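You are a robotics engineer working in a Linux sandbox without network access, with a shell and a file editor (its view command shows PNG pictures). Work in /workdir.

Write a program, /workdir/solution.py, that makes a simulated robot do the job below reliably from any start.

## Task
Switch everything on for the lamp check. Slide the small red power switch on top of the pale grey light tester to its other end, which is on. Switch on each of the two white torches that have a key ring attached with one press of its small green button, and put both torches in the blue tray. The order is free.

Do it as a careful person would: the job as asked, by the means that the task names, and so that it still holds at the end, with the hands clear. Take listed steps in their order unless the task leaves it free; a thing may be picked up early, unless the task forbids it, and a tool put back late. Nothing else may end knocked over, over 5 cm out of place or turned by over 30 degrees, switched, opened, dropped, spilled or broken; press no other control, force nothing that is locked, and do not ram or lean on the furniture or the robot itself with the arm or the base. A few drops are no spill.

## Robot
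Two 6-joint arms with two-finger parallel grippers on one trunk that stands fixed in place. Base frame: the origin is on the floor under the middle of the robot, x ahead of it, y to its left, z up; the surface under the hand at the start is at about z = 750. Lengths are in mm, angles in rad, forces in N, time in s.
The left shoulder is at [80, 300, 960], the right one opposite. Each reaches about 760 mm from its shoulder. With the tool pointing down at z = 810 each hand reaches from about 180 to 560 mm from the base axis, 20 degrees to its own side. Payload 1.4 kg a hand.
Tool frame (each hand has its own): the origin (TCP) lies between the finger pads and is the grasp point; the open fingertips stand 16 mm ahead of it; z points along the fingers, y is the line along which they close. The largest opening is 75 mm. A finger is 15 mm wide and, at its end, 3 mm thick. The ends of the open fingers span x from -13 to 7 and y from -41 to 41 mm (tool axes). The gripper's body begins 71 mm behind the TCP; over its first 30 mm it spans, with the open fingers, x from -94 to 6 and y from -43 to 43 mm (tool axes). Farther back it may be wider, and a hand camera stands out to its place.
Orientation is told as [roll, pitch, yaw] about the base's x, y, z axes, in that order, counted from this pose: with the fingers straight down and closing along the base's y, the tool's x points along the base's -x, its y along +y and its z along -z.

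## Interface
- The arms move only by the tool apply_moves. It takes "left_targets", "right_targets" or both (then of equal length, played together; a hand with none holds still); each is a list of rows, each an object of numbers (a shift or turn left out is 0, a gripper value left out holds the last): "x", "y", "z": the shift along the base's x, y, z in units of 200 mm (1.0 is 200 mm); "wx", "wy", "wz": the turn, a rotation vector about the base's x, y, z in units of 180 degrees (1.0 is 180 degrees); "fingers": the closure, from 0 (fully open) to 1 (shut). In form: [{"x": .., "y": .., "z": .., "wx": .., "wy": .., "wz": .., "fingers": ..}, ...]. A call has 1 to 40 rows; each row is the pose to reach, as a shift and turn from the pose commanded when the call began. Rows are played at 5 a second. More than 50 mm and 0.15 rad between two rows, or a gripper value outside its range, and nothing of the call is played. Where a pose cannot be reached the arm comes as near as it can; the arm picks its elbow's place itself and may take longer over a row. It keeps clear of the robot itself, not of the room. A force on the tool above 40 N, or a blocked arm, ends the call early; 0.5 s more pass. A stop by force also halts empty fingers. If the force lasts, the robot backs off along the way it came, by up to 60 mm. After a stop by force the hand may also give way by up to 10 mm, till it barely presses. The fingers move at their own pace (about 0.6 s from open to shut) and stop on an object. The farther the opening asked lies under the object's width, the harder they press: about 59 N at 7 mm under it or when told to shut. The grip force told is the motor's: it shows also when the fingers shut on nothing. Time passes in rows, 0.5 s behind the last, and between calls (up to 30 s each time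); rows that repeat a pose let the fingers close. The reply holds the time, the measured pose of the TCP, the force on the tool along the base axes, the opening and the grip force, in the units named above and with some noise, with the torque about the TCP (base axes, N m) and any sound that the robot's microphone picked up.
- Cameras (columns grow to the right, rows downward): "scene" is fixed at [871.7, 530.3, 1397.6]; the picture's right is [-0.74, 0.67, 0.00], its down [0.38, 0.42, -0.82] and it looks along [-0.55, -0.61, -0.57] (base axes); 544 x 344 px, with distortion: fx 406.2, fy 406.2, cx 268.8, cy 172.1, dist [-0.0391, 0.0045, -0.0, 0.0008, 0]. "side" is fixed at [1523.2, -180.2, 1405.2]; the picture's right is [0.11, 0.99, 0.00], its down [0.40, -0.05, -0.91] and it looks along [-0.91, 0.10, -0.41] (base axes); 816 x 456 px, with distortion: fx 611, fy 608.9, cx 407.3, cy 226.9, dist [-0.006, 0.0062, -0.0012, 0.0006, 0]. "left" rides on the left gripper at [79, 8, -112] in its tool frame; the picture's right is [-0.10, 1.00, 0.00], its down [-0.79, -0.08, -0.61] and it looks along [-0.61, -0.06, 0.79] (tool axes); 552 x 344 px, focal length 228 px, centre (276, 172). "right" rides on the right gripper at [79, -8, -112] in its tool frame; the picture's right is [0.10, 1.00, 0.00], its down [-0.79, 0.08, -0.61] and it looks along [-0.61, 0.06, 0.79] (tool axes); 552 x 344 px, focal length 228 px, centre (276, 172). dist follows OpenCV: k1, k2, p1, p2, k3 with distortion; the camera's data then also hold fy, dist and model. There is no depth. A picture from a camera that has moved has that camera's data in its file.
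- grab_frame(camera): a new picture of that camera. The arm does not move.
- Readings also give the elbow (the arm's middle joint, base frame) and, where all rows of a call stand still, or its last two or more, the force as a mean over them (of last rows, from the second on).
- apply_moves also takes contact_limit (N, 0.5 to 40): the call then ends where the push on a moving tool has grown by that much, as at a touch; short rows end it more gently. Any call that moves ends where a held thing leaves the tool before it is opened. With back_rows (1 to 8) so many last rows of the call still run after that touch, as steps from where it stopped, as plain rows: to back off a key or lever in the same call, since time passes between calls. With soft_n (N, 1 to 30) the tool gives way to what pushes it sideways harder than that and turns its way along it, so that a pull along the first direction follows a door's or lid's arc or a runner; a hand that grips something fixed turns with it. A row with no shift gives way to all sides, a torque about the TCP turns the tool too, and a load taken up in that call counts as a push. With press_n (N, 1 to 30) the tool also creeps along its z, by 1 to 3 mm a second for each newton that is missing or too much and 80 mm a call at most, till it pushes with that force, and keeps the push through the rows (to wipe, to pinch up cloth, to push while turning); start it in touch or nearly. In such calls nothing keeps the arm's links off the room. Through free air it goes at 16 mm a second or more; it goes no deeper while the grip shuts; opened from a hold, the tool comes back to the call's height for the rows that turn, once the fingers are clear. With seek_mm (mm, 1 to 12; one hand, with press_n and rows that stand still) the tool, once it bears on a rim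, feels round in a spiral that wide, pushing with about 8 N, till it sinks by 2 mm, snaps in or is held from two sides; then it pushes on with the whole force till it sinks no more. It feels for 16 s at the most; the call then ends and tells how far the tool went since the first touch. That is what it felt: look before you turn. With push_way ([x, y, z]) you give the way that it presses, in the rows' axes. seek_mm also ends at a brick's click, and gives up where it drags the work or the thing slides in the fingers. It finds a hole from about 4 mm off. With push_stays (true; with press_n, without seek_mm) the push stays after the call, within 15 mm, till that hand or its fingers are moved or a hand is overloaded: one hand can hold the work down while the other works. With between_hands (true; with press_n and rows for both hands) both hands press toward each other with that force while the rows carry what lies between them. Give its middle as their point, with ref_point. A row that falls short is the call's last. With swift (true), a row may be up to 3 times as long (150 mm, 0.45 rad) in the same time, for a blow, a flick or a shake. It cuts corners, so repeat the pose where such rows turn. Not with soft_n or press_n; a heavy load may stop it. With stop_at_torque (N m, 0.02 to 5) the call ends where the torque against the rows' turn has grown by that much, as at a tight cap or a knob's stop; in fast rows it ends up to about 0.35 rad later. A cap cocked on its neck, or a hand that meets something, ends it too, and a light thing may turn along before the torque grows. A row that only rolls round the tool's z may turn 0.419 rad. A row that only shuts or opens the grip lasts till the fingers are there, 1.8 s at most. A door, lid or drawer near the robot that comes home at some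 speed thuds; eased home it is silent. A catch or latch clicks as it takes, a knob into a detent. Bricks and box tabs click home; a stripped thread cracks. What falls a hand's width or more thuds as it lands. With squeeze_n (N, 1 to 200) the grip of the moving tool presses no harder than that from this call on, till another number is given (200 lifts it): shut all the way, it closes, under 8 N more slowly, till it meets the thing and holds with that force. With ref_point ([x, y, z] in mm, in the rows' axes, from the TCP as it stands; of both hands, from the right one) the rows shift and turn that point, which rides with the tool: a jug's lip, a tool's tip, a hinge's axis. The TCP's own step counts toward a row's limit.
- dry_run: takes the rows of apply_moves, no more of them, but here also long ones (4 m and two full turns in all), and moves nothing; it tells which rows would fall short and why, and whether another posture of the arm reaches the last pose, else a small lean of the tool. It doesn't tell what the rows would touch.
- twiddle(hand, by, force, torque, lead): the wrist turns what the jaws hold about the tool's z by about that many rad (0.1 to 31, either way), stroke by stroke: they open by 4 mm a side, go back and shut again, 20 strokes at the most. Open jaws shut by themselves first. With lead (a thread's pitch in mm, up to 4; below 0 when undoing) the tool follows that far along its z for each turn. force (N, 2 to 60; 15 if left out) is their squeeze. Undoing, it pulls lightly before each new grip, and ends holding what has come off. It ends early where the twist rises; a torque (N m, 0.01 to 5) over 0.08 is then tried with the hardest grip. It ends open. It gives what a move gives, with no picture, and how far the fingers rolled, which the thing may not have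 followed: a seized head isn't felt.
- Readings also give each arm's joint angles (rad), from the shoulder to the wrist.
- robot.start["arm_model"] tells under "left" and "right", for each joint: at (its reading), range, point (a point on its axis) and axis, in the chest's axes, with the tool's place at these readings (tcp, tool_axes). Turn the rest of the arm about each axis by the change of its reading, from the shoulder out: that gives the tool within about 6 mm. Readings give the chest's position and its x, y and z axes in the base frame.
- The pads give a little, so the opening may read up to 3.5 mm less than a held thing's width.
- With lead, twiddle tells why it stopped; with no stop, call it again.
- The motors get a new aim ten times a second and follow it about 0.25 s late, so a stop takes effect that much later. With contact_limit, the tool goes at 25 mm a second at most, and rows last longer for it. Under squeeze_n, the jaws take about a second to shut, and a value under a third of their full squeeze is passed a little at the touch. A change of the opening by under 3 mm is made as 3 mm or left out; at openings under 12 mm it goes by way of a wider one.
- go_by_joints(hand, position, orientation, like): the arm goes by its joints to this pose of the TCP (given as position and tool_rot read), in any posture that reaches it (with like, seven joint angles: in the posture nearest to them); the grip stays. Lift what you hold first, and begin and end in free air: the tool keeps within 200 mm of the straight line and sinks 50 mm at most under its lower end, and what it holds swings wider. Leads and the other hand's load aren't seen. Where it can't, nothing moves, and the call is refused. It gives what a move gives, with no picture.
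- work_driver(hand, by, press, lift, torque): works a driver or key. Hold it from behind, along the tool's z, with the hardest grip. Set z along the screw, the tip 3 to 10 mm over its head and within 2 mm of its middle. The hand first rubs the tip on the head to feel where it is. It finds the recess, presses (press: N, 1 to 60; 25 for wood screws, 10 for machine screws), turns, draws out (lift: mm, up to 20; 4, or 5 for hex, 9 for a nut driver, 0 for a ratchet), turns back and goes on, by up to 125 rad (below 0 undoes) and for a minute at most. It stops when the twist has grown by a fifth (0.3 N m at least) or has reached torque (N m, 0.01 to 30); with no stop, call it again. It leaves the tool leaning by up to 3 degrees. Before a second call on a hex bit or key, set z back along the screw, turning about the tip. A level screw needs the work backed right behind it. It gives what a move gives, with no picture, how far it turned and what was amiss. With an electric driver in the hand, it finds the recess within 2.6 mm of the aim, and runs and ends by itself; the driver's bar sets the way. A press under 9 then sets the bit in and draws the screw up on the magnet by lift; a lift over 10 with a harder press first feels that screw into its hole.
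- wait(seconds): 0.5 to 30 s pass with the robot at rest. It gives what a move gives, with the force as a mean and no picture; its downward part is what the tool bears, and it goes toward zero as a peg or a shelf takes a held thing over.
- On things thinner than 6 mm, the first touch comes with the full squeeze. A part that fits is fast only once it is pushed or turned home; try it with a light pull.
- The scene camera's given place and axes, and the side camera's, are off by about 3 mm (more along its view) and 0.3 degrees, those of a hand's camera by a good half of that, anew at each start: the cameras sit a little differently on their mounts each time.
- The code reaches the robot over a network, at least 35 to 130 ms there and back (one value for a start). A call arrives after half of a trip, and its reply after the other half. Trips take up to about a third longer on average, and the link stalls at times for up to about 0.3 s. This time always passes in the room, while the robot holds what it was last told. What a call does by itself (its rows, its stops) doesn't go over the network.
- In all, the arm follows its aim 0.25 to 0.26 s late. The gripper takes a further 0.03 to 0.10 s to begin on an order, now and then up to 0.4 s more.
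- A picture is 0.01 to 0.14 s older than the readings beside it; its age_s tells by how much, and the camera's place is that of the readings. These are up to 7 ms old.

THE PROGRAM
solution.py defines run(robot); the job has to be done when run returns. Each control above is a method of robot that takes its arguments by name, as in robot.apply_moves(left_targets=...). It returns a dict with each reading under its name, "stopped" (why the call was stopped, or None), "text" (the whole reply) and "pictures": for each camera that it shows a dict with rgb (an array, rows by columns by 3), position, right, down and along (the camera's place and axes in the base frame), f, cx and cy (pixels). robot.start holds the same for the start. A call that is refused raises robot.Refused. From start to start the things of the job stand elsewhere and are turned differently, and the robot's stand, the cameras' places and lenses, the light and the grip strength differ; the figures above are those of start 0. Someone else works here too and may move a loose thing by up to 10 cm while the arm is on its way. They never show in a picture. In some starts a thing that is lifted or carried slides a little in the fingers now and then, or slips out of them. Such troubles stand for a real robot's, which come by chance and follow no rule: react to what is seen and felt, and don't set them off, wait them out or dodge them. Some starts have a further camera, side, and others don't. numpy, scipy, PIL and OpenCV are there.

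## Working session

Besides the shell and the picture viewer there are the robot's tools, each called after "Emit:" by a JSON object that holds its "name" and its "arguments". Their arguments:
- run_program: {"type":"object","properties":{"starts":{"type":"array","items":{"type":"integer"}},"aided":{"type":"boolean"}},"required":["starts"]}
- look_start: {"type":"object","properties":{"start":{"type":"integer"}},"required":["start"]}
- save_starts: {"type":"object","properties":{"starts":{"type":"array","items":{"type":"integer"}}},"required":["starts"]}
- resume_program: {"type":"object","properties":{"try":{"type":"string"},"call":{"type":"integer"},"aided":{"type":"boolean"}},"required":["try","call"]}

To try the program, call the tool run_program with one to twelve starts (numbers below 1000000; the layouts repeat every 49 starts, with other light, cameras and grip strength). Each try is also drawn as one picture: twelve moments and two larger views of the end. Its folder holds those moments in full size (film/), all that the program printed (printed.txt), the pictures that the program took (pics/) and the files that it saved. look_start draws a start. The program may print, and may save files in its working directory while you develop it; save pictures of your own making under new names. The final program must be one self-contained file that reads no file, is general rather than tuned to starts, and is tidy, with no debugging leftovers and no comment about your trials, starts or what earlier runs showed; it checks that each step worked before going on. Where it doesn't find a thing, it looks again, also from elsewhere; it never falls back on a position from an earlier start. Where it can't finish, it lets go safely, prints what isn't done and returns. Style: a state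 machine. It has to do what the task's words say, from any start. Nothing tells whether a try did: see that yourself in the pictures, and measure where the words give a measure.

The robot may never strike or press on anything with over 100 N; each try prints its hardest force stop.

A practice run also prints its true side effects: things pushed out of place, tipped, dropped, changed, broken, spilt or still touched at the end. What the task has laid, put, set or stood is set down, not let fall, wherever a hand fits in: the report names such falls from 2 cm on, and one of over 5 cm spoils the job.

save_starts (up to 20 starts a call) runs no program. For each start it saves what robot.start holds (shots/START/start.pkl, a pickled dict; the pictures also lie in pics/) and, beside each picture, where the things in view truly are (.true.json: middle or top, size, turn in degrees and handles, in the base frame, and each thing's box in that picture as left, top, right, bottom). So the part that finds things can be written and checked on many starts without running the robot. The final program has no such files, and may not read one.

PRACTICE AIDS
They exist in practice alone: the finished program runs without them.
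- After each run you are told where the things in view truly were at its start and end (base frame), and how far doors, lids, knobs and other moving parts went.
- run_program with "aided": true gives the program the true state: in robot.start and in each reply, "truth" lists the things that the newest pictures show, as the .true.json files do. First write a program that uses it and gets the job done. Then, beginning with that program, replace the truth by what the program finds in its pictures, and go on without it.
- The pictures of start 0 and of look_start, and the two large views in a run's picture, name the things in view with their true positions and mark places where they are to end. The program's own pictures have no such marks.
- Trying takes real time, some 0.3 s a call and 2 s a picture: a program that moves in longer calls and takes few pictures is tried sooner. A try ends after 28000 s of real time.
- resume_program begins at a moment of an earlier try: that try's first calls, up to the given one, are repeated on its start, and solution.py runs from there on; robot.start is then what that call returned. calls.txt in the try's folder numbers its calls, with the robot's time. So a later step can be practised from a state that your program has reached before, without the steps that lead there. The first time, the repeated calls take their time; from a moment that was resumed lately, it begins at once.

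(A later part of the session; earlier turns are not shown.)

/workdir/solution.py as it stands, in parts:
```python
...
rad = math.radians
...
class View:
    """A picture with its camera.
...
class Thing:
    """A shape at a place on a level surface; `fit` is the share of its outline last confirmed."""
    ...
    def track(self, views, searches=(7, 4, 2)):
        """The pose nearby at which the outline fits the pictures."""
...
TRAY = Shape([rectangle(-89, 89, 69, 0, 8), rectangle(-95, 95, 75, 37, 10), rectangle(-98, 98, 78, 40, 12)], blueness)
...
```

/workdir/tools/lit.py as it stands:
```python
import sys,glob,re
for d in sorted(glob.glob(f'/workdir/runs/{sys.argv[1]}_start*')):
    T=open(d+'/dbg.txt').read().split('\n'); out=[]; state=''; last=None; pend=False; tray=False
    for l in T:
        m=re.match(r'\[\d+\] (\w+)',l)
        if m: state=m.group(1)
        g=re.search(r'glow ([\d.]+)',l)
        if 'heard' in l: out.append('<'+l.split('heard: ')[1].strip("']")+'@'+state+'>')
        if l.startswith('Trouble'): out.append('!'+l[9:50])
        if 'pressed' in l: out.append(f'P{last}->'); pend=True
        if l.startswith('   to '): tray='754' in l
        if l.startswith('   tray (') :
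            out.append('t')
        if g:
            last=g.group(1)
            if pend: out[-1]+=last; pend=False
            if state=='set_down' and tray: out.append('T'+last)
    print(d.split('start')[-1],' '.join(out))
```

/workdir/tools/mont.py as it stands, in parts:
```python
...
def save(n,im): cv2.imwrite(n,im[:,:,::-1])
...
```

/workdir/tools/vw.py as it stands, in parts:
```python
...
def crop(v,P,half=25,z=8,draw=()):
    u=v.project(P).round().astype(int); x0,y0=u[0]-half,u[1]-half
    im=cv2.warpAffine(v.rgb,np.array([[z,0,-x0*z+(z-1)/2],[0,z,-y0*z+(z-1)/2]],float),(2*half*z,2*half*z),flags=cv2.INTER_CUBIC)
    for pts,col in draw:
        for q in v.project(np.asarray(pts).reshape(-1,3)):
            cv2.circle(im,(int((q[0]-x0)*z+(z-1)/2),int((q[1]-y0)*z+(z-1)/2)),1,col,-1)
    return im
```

View /workdir/v/press047_0.png

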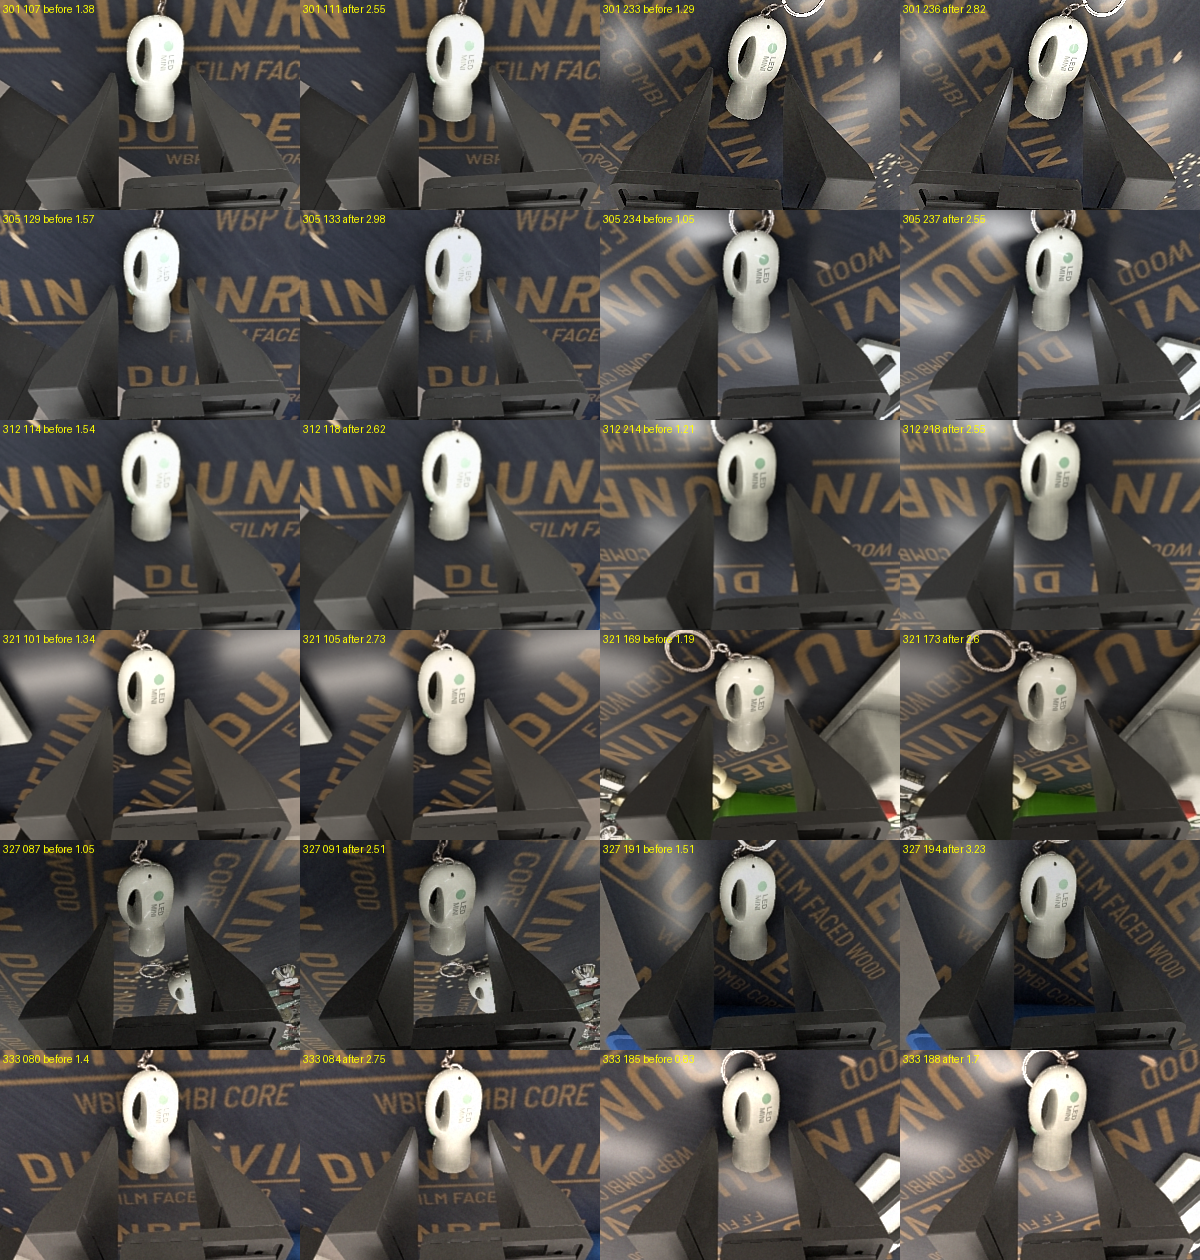

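View /workdir/v/press047_1.png

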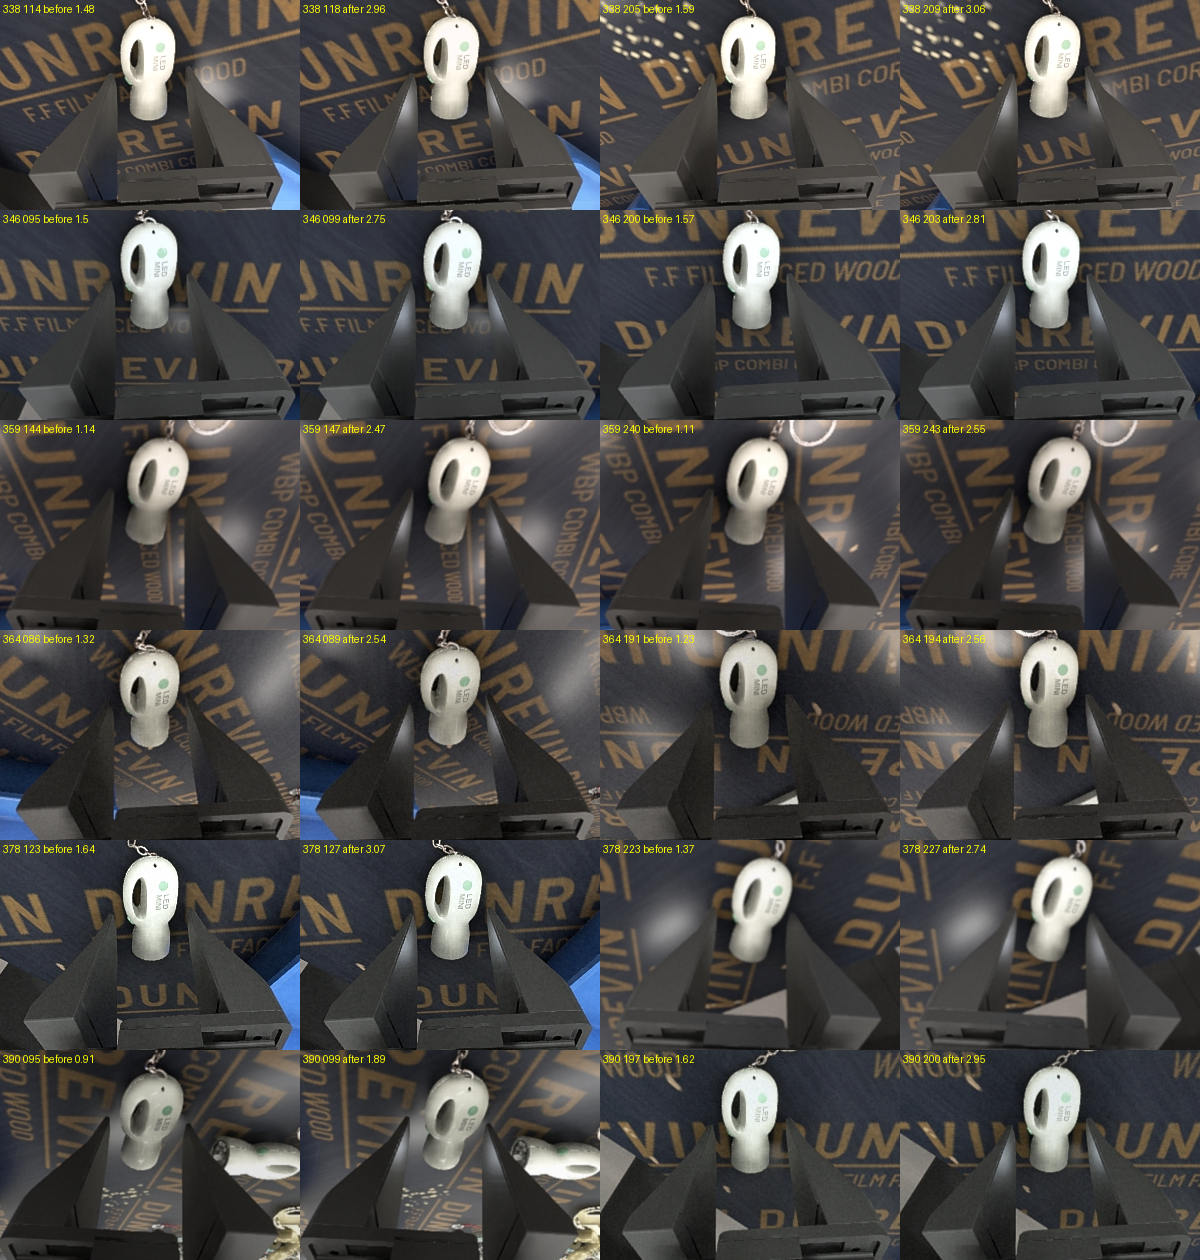

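```bash
cd /workdir && ls runs/047_start301/pics | grep png | tr '\n' ' ' | cut -c700-; echo; ls runs/047_start364/pics | grep png | tr '\n' ' '; python - <<'P'
from PIL import Image, ImageDraw
import glob,os
def mont(run,names,out,cols=3):
    ims=[Image.open(f'/workdir/runs/{run}/pics/{n}').convert('RGB').resize((552,344)) for n in names]
    rows=-(-len(ims)//cols)
    im=Image.new('RGB',(552*cols,344*rows)); d=ImageDraw.Draw(im)
    for i,(a,n) in enumerate(zip(ims,names)):
        im.paste(a,((i%cols)*552,(i//cols)*344)); d.text(((i%cols)*552+3,(i//cols)*344+3),n,fill=(255,255,0))
    im.save(out)
L=[os.path.basename(f) for f in sorted(glob.glob('/workdir/runs/047_start301/pics/*right.png'))]
L=[n for n in L if 250<=int(n[:3])<=318]
print(L)
mont('047_start301',L[:12],'/workdir/v/t301.png')
P
```

```text
4_left.png 216_left.png 217_scene.png 218_side.png 223_right.png 228_right.png 233_right.png 236_right.png 238_scene.png 239_side.png 243_right.png 248_right.png 256_right.png 258_right.png 259_scene.png 260_side.png 262_right.png 265_right.png 280_right.png 283_right.png 285_right.png 289_left.png 291_left.png 293_scene.png 294_side.png 295_scene.png 296_side.png 299_right.png 303_right.png 309_right.png 311_right.png 312_scene.png 313_side.png 315_right.png 317_right.png 331_right.png 334_right.png 336_right.png 338_right.png 342_left.png 345_left.png 347_scene.png 348_side.png 

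000_left.png 000_right.png 000_scene.png 000_side.png 004_left.png 007_left.png 012_right.png 014_right.png 017_right.png 019_scene.png 020_side.png 024_left.png 030_left.png 039_left.png 044_left.png 067_left.png 068_scene.png 069_side.png 071_left.png 077_left.png 086_left.png 089_left.png 092_scene.png 093_side.png 096_left.png 101_left.png 109_left.png 111_left.png 112_scene.png 113_side.png 115_left.png 118_left.png 130_left.png 131_scene.png 132_side.png 136_left.png 142_left.png 150_left.png 156_left.png 157_scene.png 158_side.png 161_left.png 174_left.png 175_scene.png 176_side.png 179_left.png 183_left.png 191_left.png 194_left.png 196_scene.png 197_side.png 202_right.png 207_right.png 213_right.png 215_right.png 216_scene.png 217_side.png 219_right.png 221_right.png 229_right.png 232_right.png 234_right.png 236_right.png 241_left.png 243_left.png 245_scene.png 246_side.png ['256_right.png', '258_right.png', '262_right.png', '265_right.png', '280_right.png', '283_right.png', '285_right.png', '299_right.png', '303_right.png', '309_right.png', '311_right.png', '315_right.png', '317_right.png']
```

View /workdir/v/t301.png

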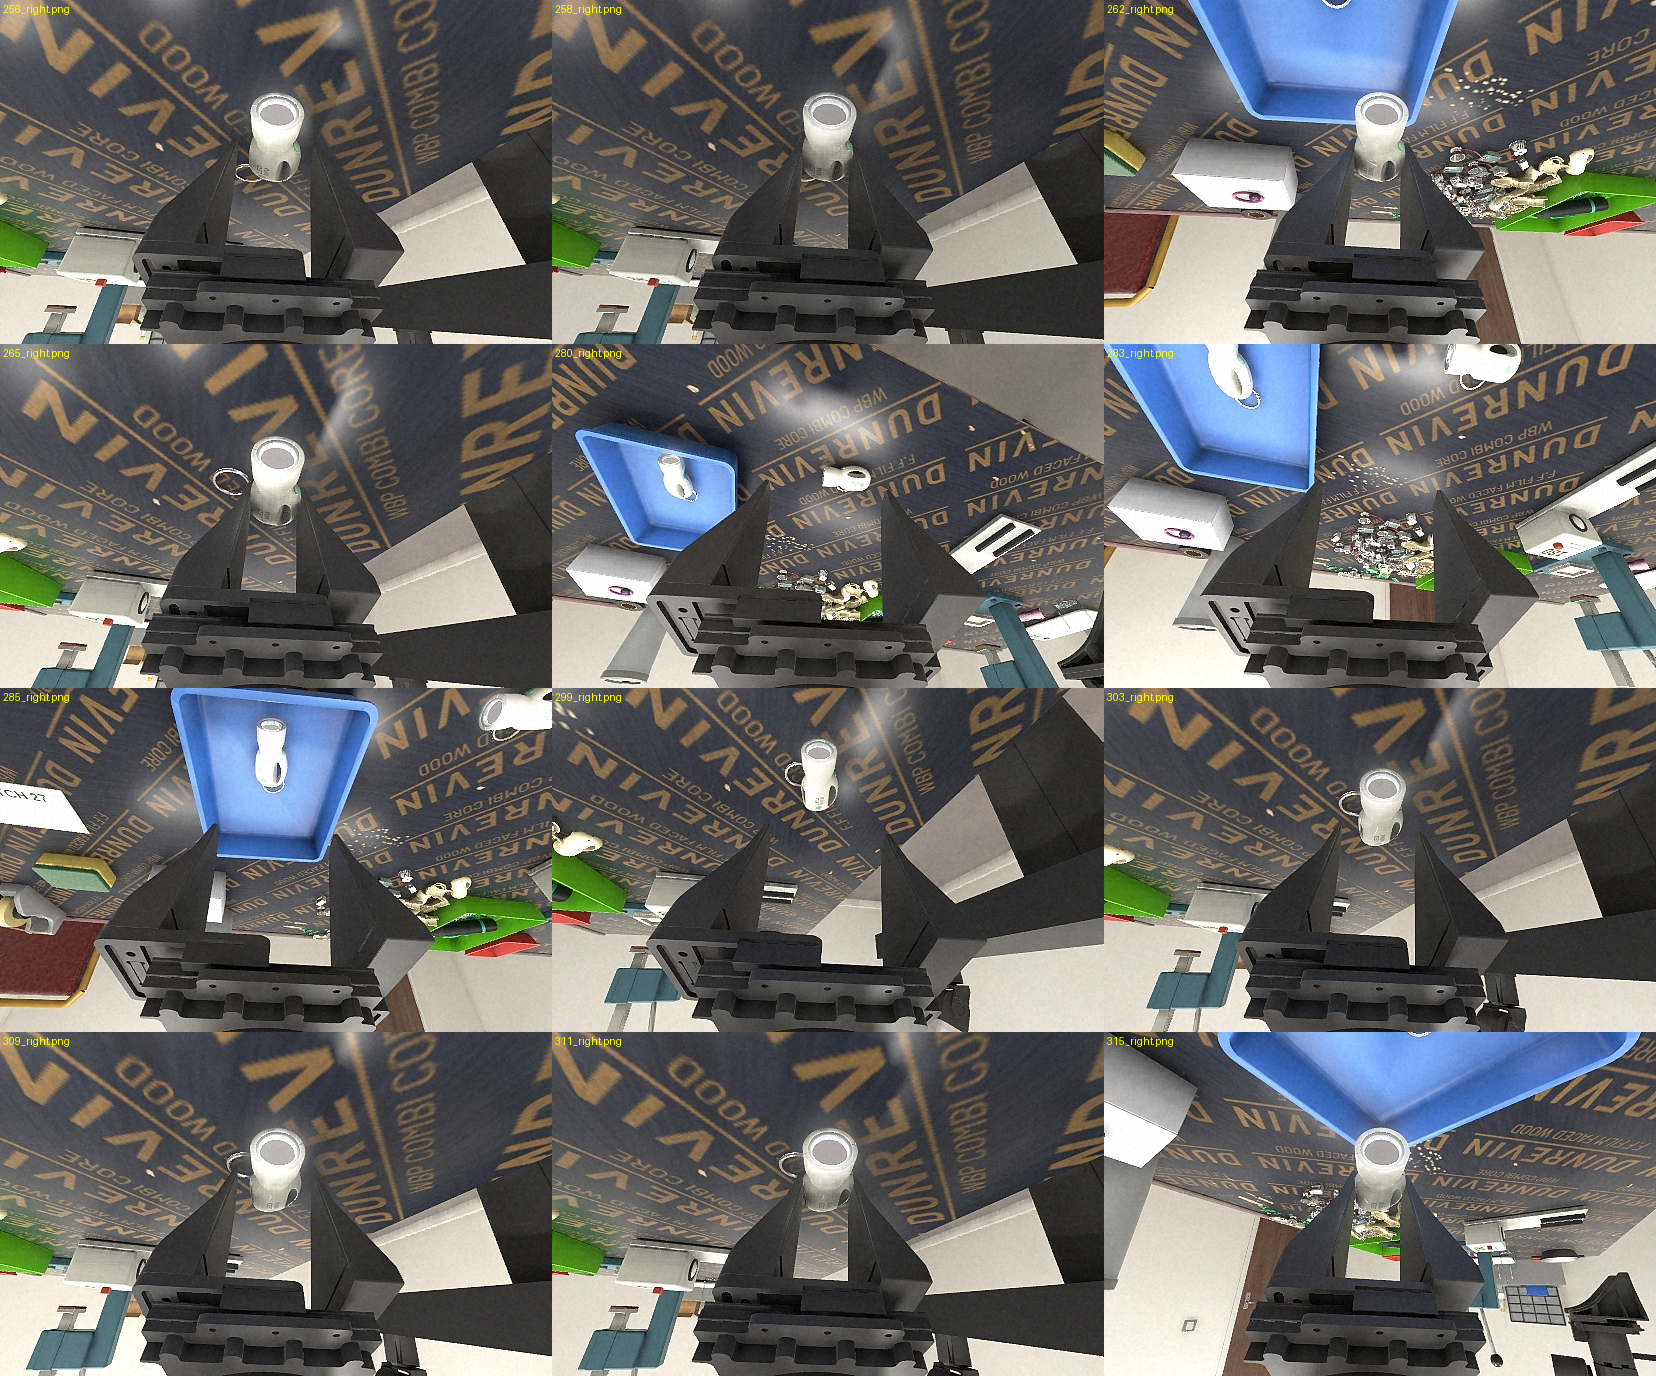

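```bash
cd /workdir && python - <<'P'
from PIL import Image, ImageDraw
import glob,os,json
import numpy as np
exec(open('/workdir/solution.py').read())
def load(f):
    d=json.load(open(f)); d['rgb']=np.array(Image.open(f[:-4]+'png').convert('RGB')); return d
for name in ('scene','side'):
  for f in sorted(glob.glob(f'/workdir/runs/047_start364/pics/*_{name}.json')):
    v=View(load(f))
    t=Thing(TRAY,[420,-97,750],rad(170))
    best=max((Thing(TRAY,[420,-97,750],rad(y)).track([v],(7,4,2)) for y in (170,80)),key=lambda t:t.fit)
    print(os.path.basename(f),best.p.round(1),round(math.degrees(best.yaw)),round(best.fit,2))
names=['115_left.png','118_left.png','130_left.png','136_left.png','142_left.png','150_left.png','156_left.png','161_left.png','174_left.png','219_right.png','221_right.png','229_right.png']
ims=[Image.open(f'/workdir/runs/047_start364/pics/{n}').convert('RGB') for n in names]
im=Image.new('RGB',(552*3,344*4)); d=ImageDraw.Draw(im)
for i,(a,n) in enumerate(zip(ims,names)):
    im.paste(a,((i%3)*552,(i//3)*344)); d.text(((i%3)*552+3,(i//3)*344+3),n,fill=(255,255,0))
im.save('/workdir/v/t364.png')
P
```

```text
000_scene.json [417.4 -99.9 750. ] 80 0.61
019_scene.json [417.5 -99.9 750. ] 80 0.59
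068_scene.json [417.7 -99.9 750. ] 80 0.61
092_scene.json [417.5 -99.8 750. ] 80 0.58
112_scene.json [417.2 -99.7 750. ] 80 0.58
131_scene.json [416.8 -99.7 750. ] 80 0.45
157_scene.json [417.  -99.4 750. ] 80 0.59
175_scene.json [417.4 -99.2 750. ] 80 0.6
196_scene.json [417.2 -99.8 750. ] 80 0.59
216_scene.json [418.1 -98.6 750. ] 81 0.81
245_scene.json [ 426.  -100.5  750. ] 79 0.56
000_side.json [424.  -99.6 750. ] 82 0.79
020_side.json [424.2 -99.6 750. ] 82 0.76
069_side.json [422.6 -99.7 750. ] 81 0.79
093_side.json [422.9 -96.5 750. ] 80 0.66
113_side.json [423.4 -96.6 750. ] 80 0.74
132_side.json [421.9 -98.8 750. ] 80 0.67
158_side.json [422.3 -99.4 750. ] 81 0.79
176_side.json [424.  -99.2 750. ] 82 0.8
197_side.json [ 423.4 -100.4  750. ] 82 0.76
217_side.json [ 422.5 -100.7  750. ] 81 0.73
246_side.json [ 431.  -100.7  750. ] 80 0.79
```

View /workdir/v/t364.png

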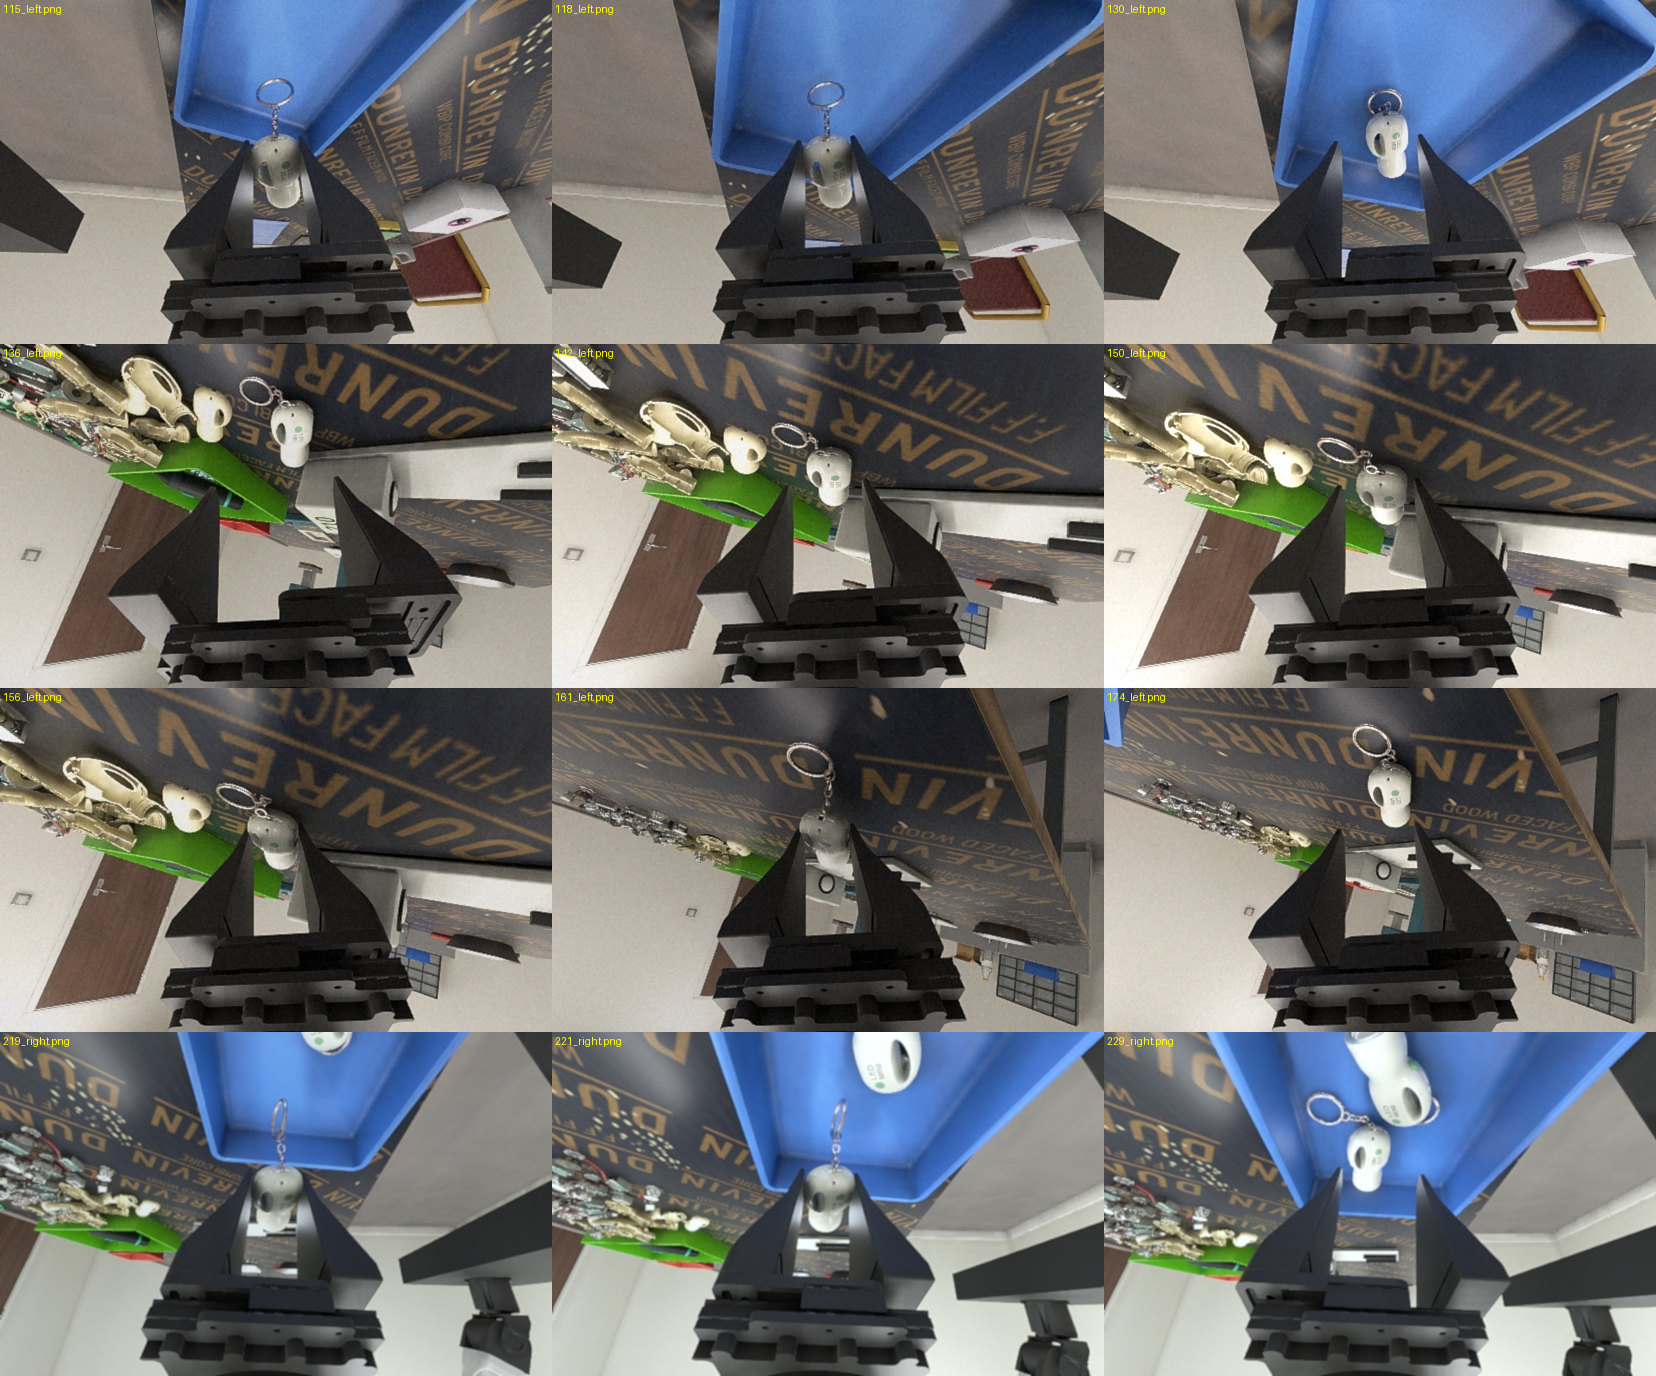

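```bash
cd /workdir && python - <<'P'
from PIL import Image, ImageDraw
import glob,os,json
import numpy as np
tiles=[]
for d in sorted(glob.glob('/workdir/runs/047_start*')):
    L=sorted(glob.glob(d+'/pics/*.png'),key=lambda f:os.path.basename(f))
    groups=[];cur=[]
    for f in L:
        if 'scene' in f or 'side' in f:
            if cur: groups.append(cur)
            cur=[]
        else: cur.append(f)
    sel=[]
    for g in groups:
        if len(g)<3: continue
        n=[int(os.path.basename(f)[:3]) for f in g]
        a=np.array(Image.open(g[1]).convert('RGB')).astype(int)[:170]
        blue=((a[...,2]-(a[...,0]+a[...,1])/2)>50).mean()
        if blue>0.1 and n[1]-n[0]<=3 and n[2]-n[1]>=5: sel.append(g[1])
    print(d[-3:],[os.path.basename(f) for f in sel])
    tiles+=[(d[-3:],f) for f in sel]
w,h=260,230
cols=6; rows=-(-len(tiles)//cols)
im=Image.new('RGB',(w*cols,h*rows)); dr=ImageDraw.Draw(im)
for i,(s,f) in enumerate(tiles):
    a=Image.open(f).convert('RGB').crop((211,115,341,230)).resize((w,h),Image.BICUBIC)
    im.paste(a,((i%cols)*w,(i//cols)*h)); dr.text(((i%cols)*w+3,(i//cols)*h+3),s+' '+os.path.basename(f),fill=(255,255,0))
im.save('/workdir/v/release047.png')
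P
```

```text
301 ['152_right.png', '317_right.png']
305 ['164_right.png', '266_right.png']
312 ['150_right.png', '246_right.png']
321 ['137_right.png', '236_right.png']
327 ['119_left.png', '223_right.png']
333 ['117_right.png', '224_right.png']
338 ['144_left.png', '234_left.png']
346 ['129_right.png', '235_right.png']
359 ['178_right.png', '267_right.png']
364 ['007_left.png', '118_left.png', '221_right.png']
378 ['007_left.png', '157_right.png', '254_right.png']
390 ['128_right.png', '246_right.png']
```

View /workdir/v/release047.png

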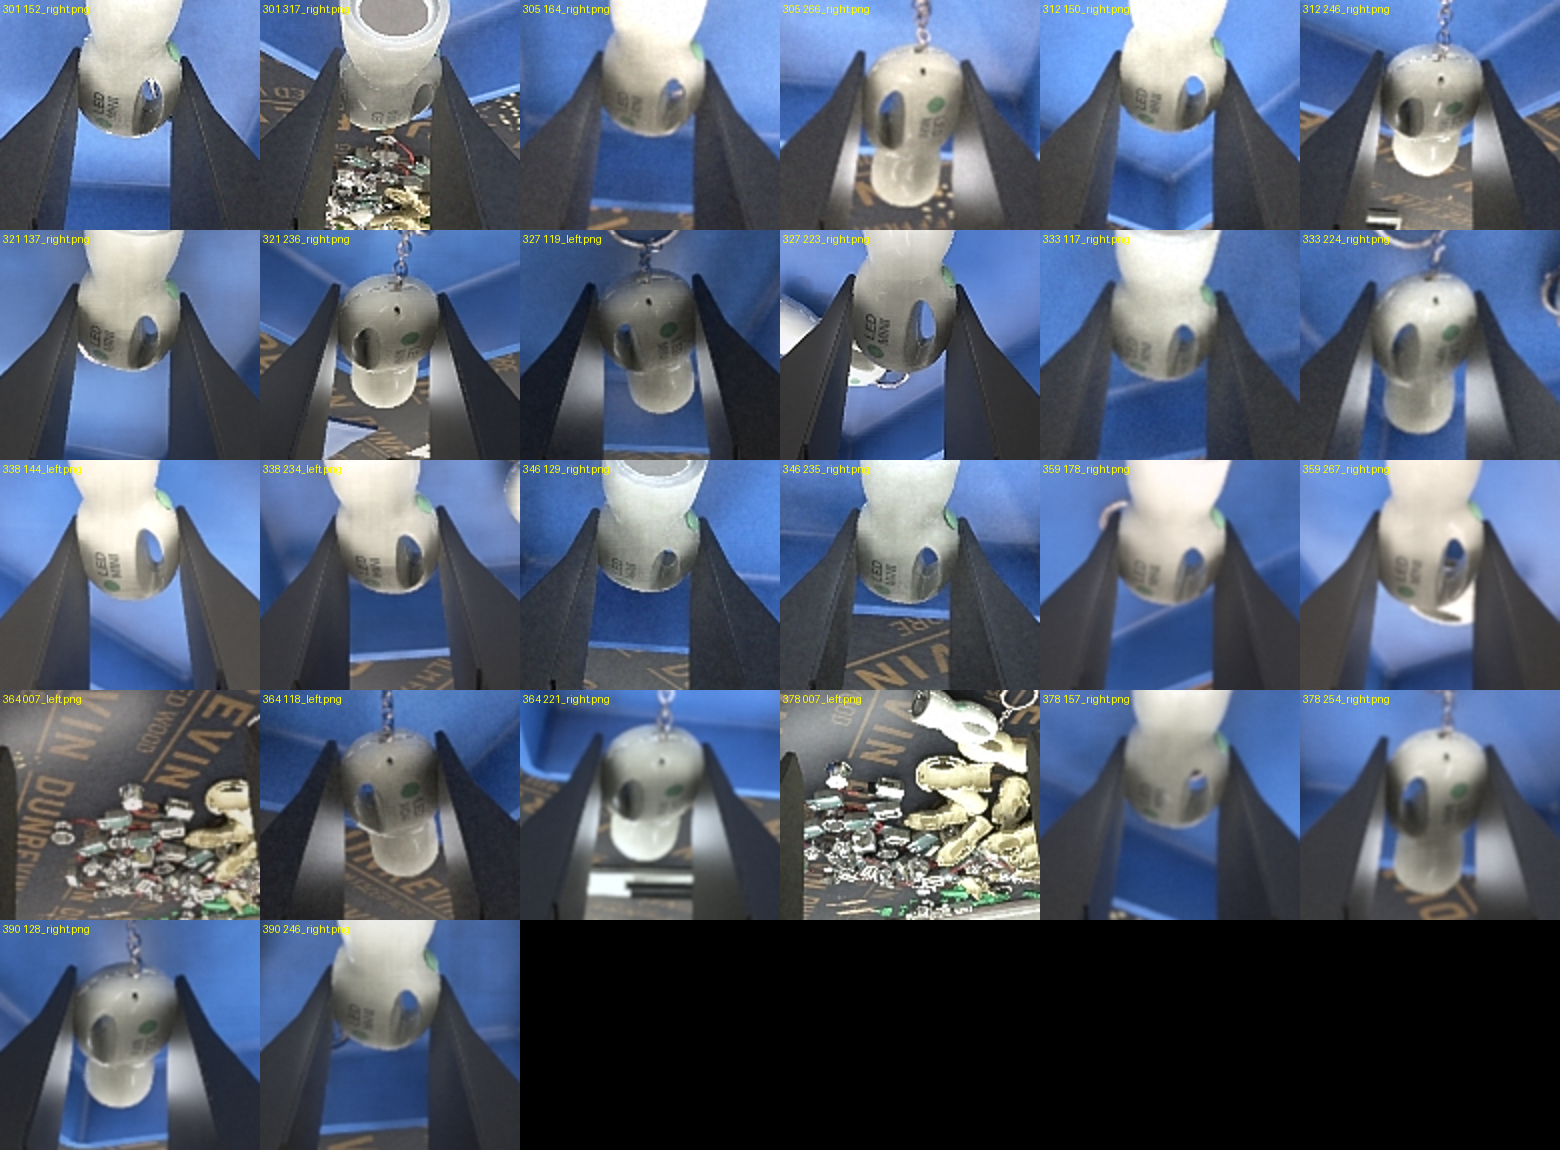

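```bash
cd /workdir && for r in $(ls runs | cut -c1-3 | sort -u); do if [ "$r" -ge 031 ] && ls runs/${r}_start*/dbg.txt >/dev/null 2>&1; then python tools/lit.py $r 2>/dev/null; fi; done > /tmp/lit_all.txt; wc -l /tmp/lit_all.txt; grep -o '<[^>]*>' /tmp/lit_all.txt | sort | uniq -c; echo presses $(grep -o ' P[0-9.]*->' /tmp/lit_all.txt | wc -l) trayplacings $(grep -o ' T[0-9.]*' /tmp/lit_all.txt | wc -l)
python - <<'P'
from PIL import Image, ImageDraw
import glob,os,json
import numpy as np
tiles=[]
for d in sorted(glob.glob('/workdir/runs/047_start*')):
    L=sorted(glob.glob(d+'/pics/*left.png')+glob.glob(d+'/pics/*right.png'),key=lambda f:os.path.basename(f))[-7:]
    def blue(f):
        a=np.array(Image.open(f).convert('RGB')).astype(int)
        m=((a[...,2]-(a[...,0]+a[...,1])/2)>55); m[:,:140]=0; m[:,412:]=0
        return m[20:230].sum()
    L=[f for f in L[1:]]
    tiles.append((d[-3:],max(L,key=blue)))
w,h=400,330
cols=4; rows=3
im=Image.new('RGB',(w*cols,h*rows)); dr=ImageDraw.Draw(im)
for i,(s,f) in enumerate(tiles):
    a=Image.open(f).convert('RGB').crop((140,0,412,225)).resize((w,h),Image.BICUBIC)
    im.paste(a,((i%cols)*w,(i//cols)*h)); dr.text(((i%cols)*w+3,(i//cols)*h+3),s+' '+os.path.basename(f),fill=(255,255,0))
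im.save('/workdir/v/tray047.png')
P
```

```text
94 /tmp/lit_all.txt
      2 <click', 'stopped in row 5 (right hand): the held thing left the tool; the commanded pose is now the measured one@press>
      1 <click', 'stopped in row 6 (right hand): the held thing left the tool; the commanded pose is now the measured one@press>
      1 <click, click@press>
    165 <click@press>
presses 194 trayplacings 185
```

View /workdir/v/tray047.png

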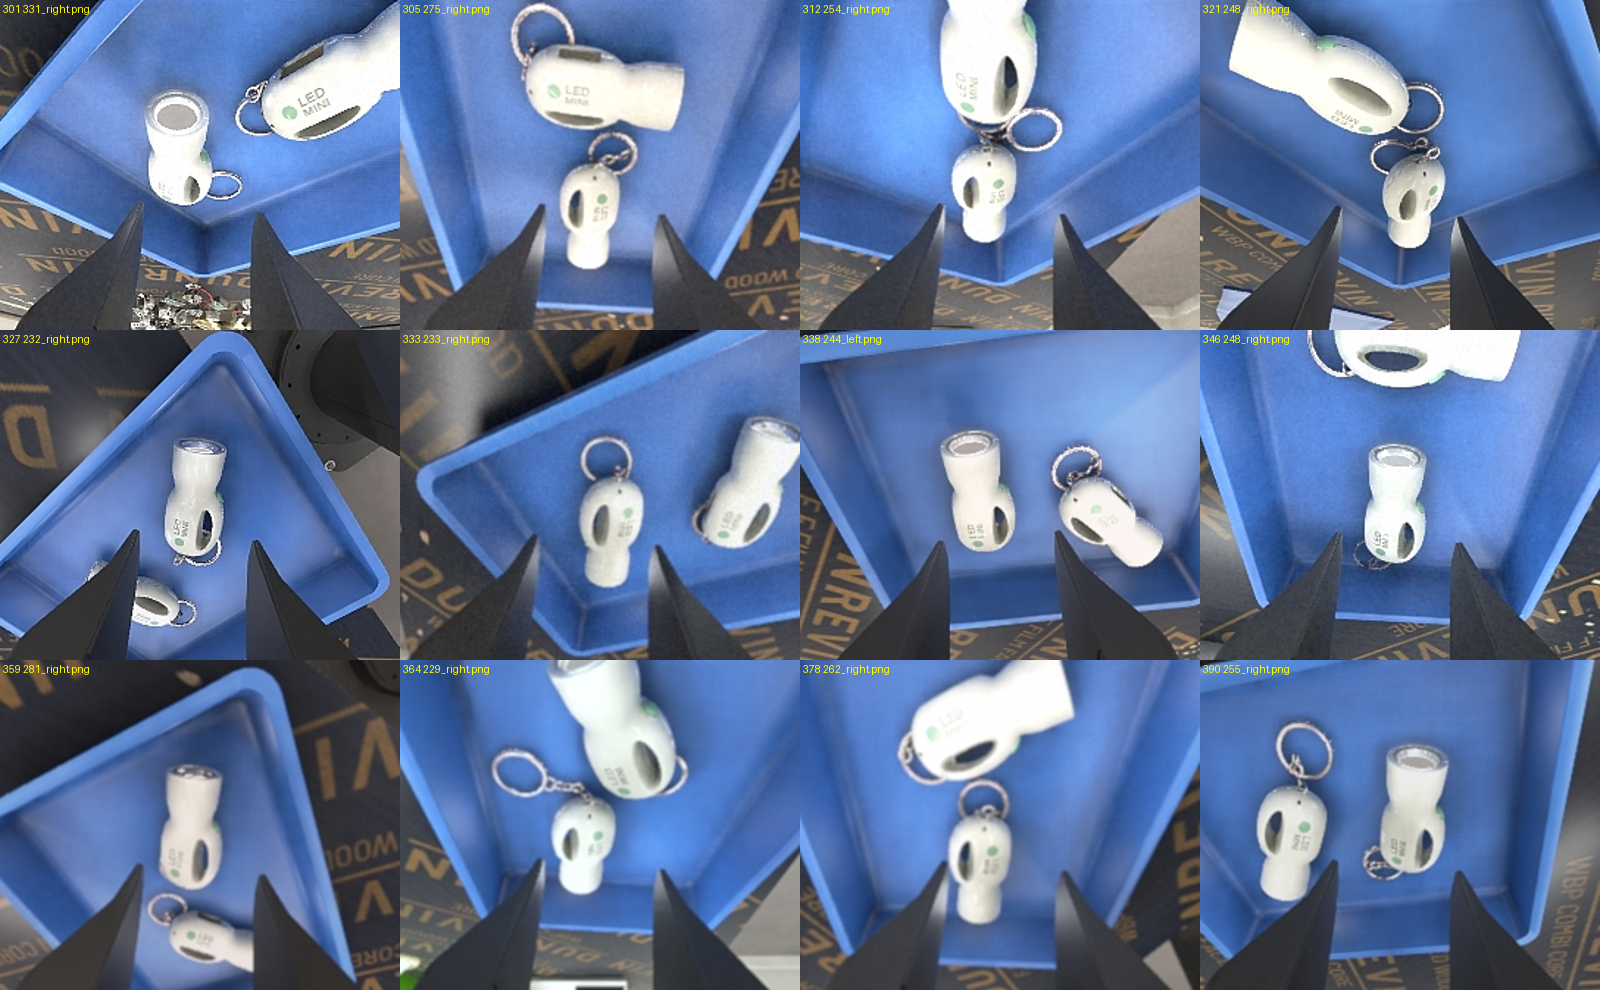

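```bash
cd /workdir && cmp solution.py runs/047_start390/solution.py && cmp solution.py /tmp/final.py && echo same && grep -n -i "truth\|start [0-9]\|trial run\|todo\|debug" solution.py; python - <<'P'
from PIL import Image, ImageDraw
import glob,os
import numpy as np
sel={'301':[152,317],'305':[164,266],'312':[150,246],'321':[137,236],'327':[119,223],'333':[117,224],'338':[144,234],'346':[129,235],'359':[178,267],'364':[118,221],'378':[157,254],'390':[128,246]}
tiles=[]
for s,ns in sel.items():
    L=sorted(glob.glob(f'/workdir/runs/047_start{s}/pics/*left.png')+glob.glob(f'/workdir/runs/047_start{s}/pics/*right.png'),key=os.path.basename)
    idx={int(os.path.basename(f)[:3]):i for i,f in enumerate(L)}
    for n in ns:
        back=2 if not (s=='390' and n==246) else 2
        tiles+=[(s,L[idx[n]-back]),(s,L[idx[n]])]
w,h=200,220
cols=8; rows=6
im=Image.new('RGB',(w*cols,h*rows)); dr=ImageDraw.Draw(im)
for i,(s,f) in enumerate(tiles):
    a=Image.open(f).convert('RGB').crop((211,75,341,218)).resize((w,h),Image.BICUBIC)
    im.paste(a,((i%cols)*w,(i//cols)*h)); dr.text(((i%cols)*w+3,(i//cols)*h+3),s+' '+os.path.basename(f)[:3],fill=(255,255,0))
im.save('/workdir/v/slide047.png')
P
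```

```text
same
```

View /workdir/v/slide047.png

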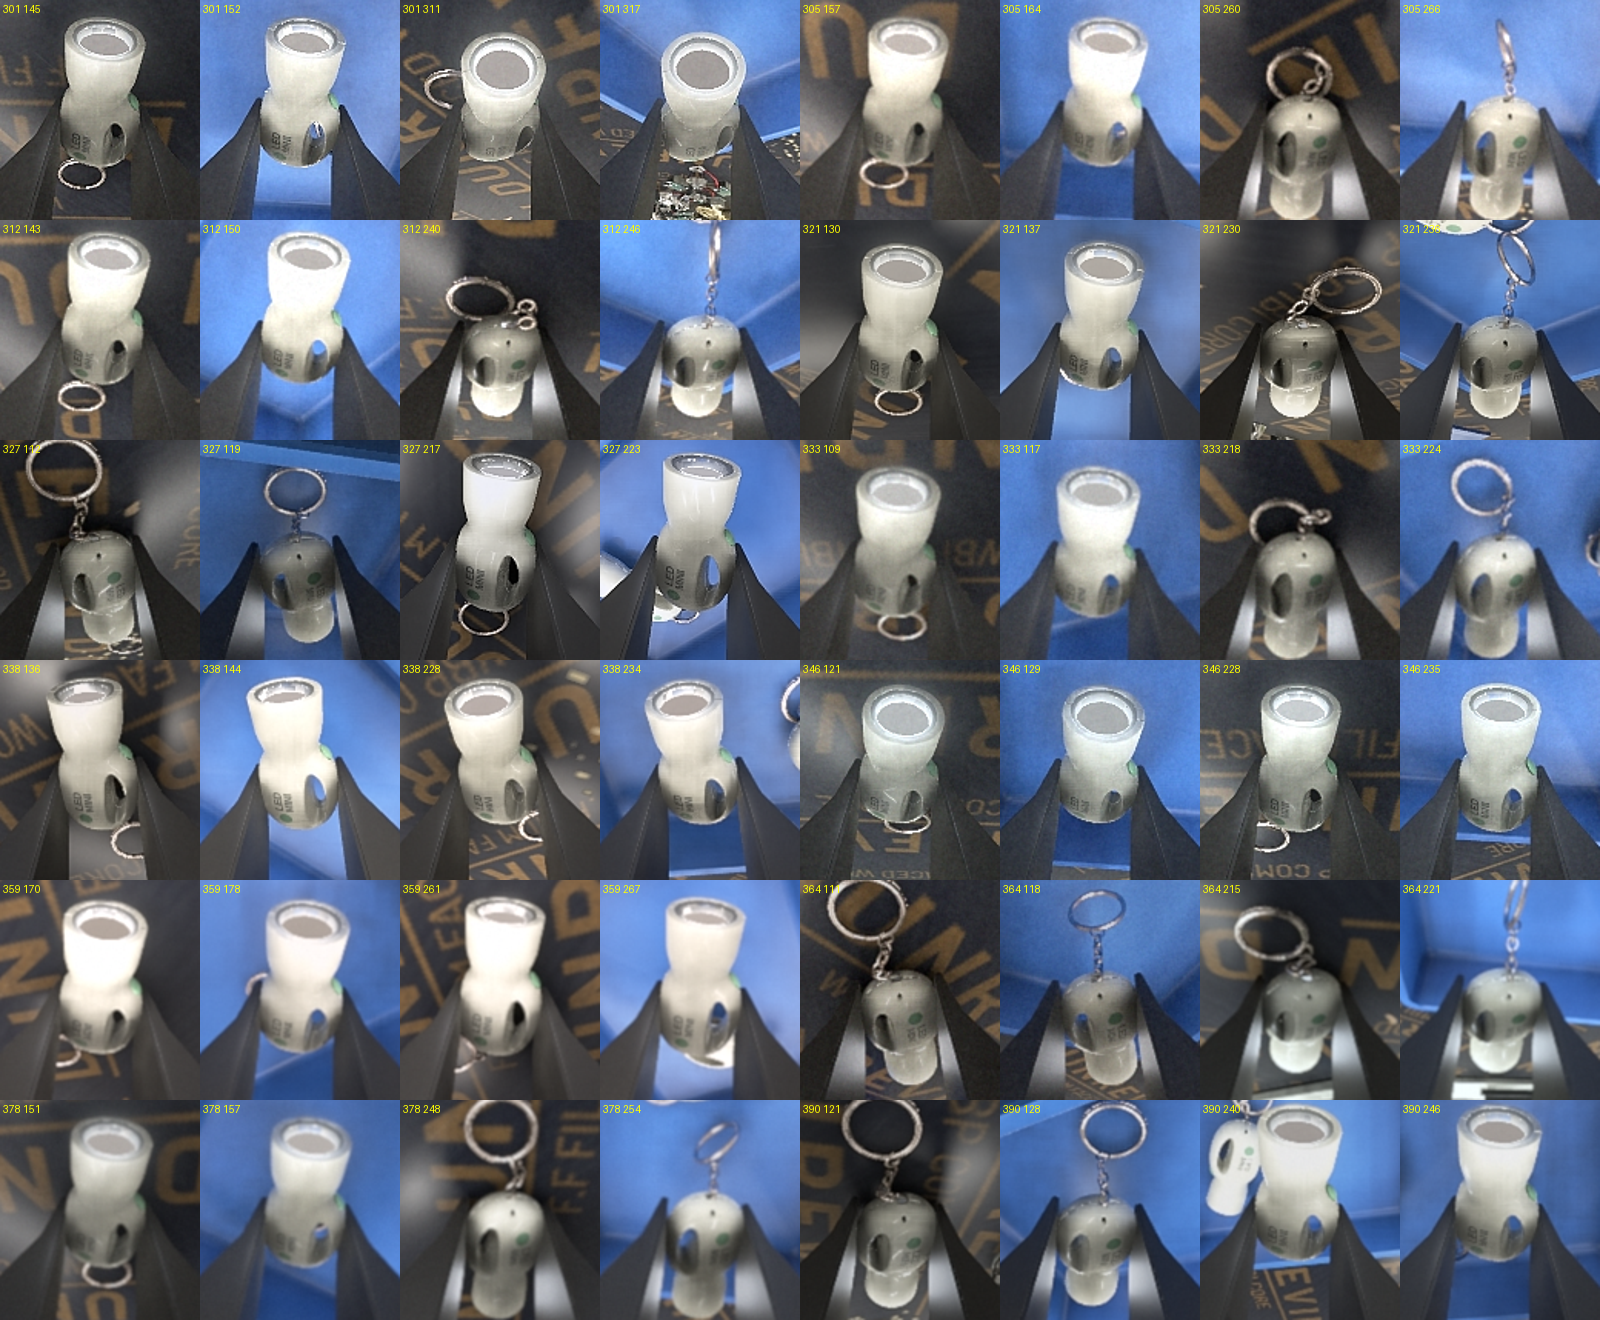

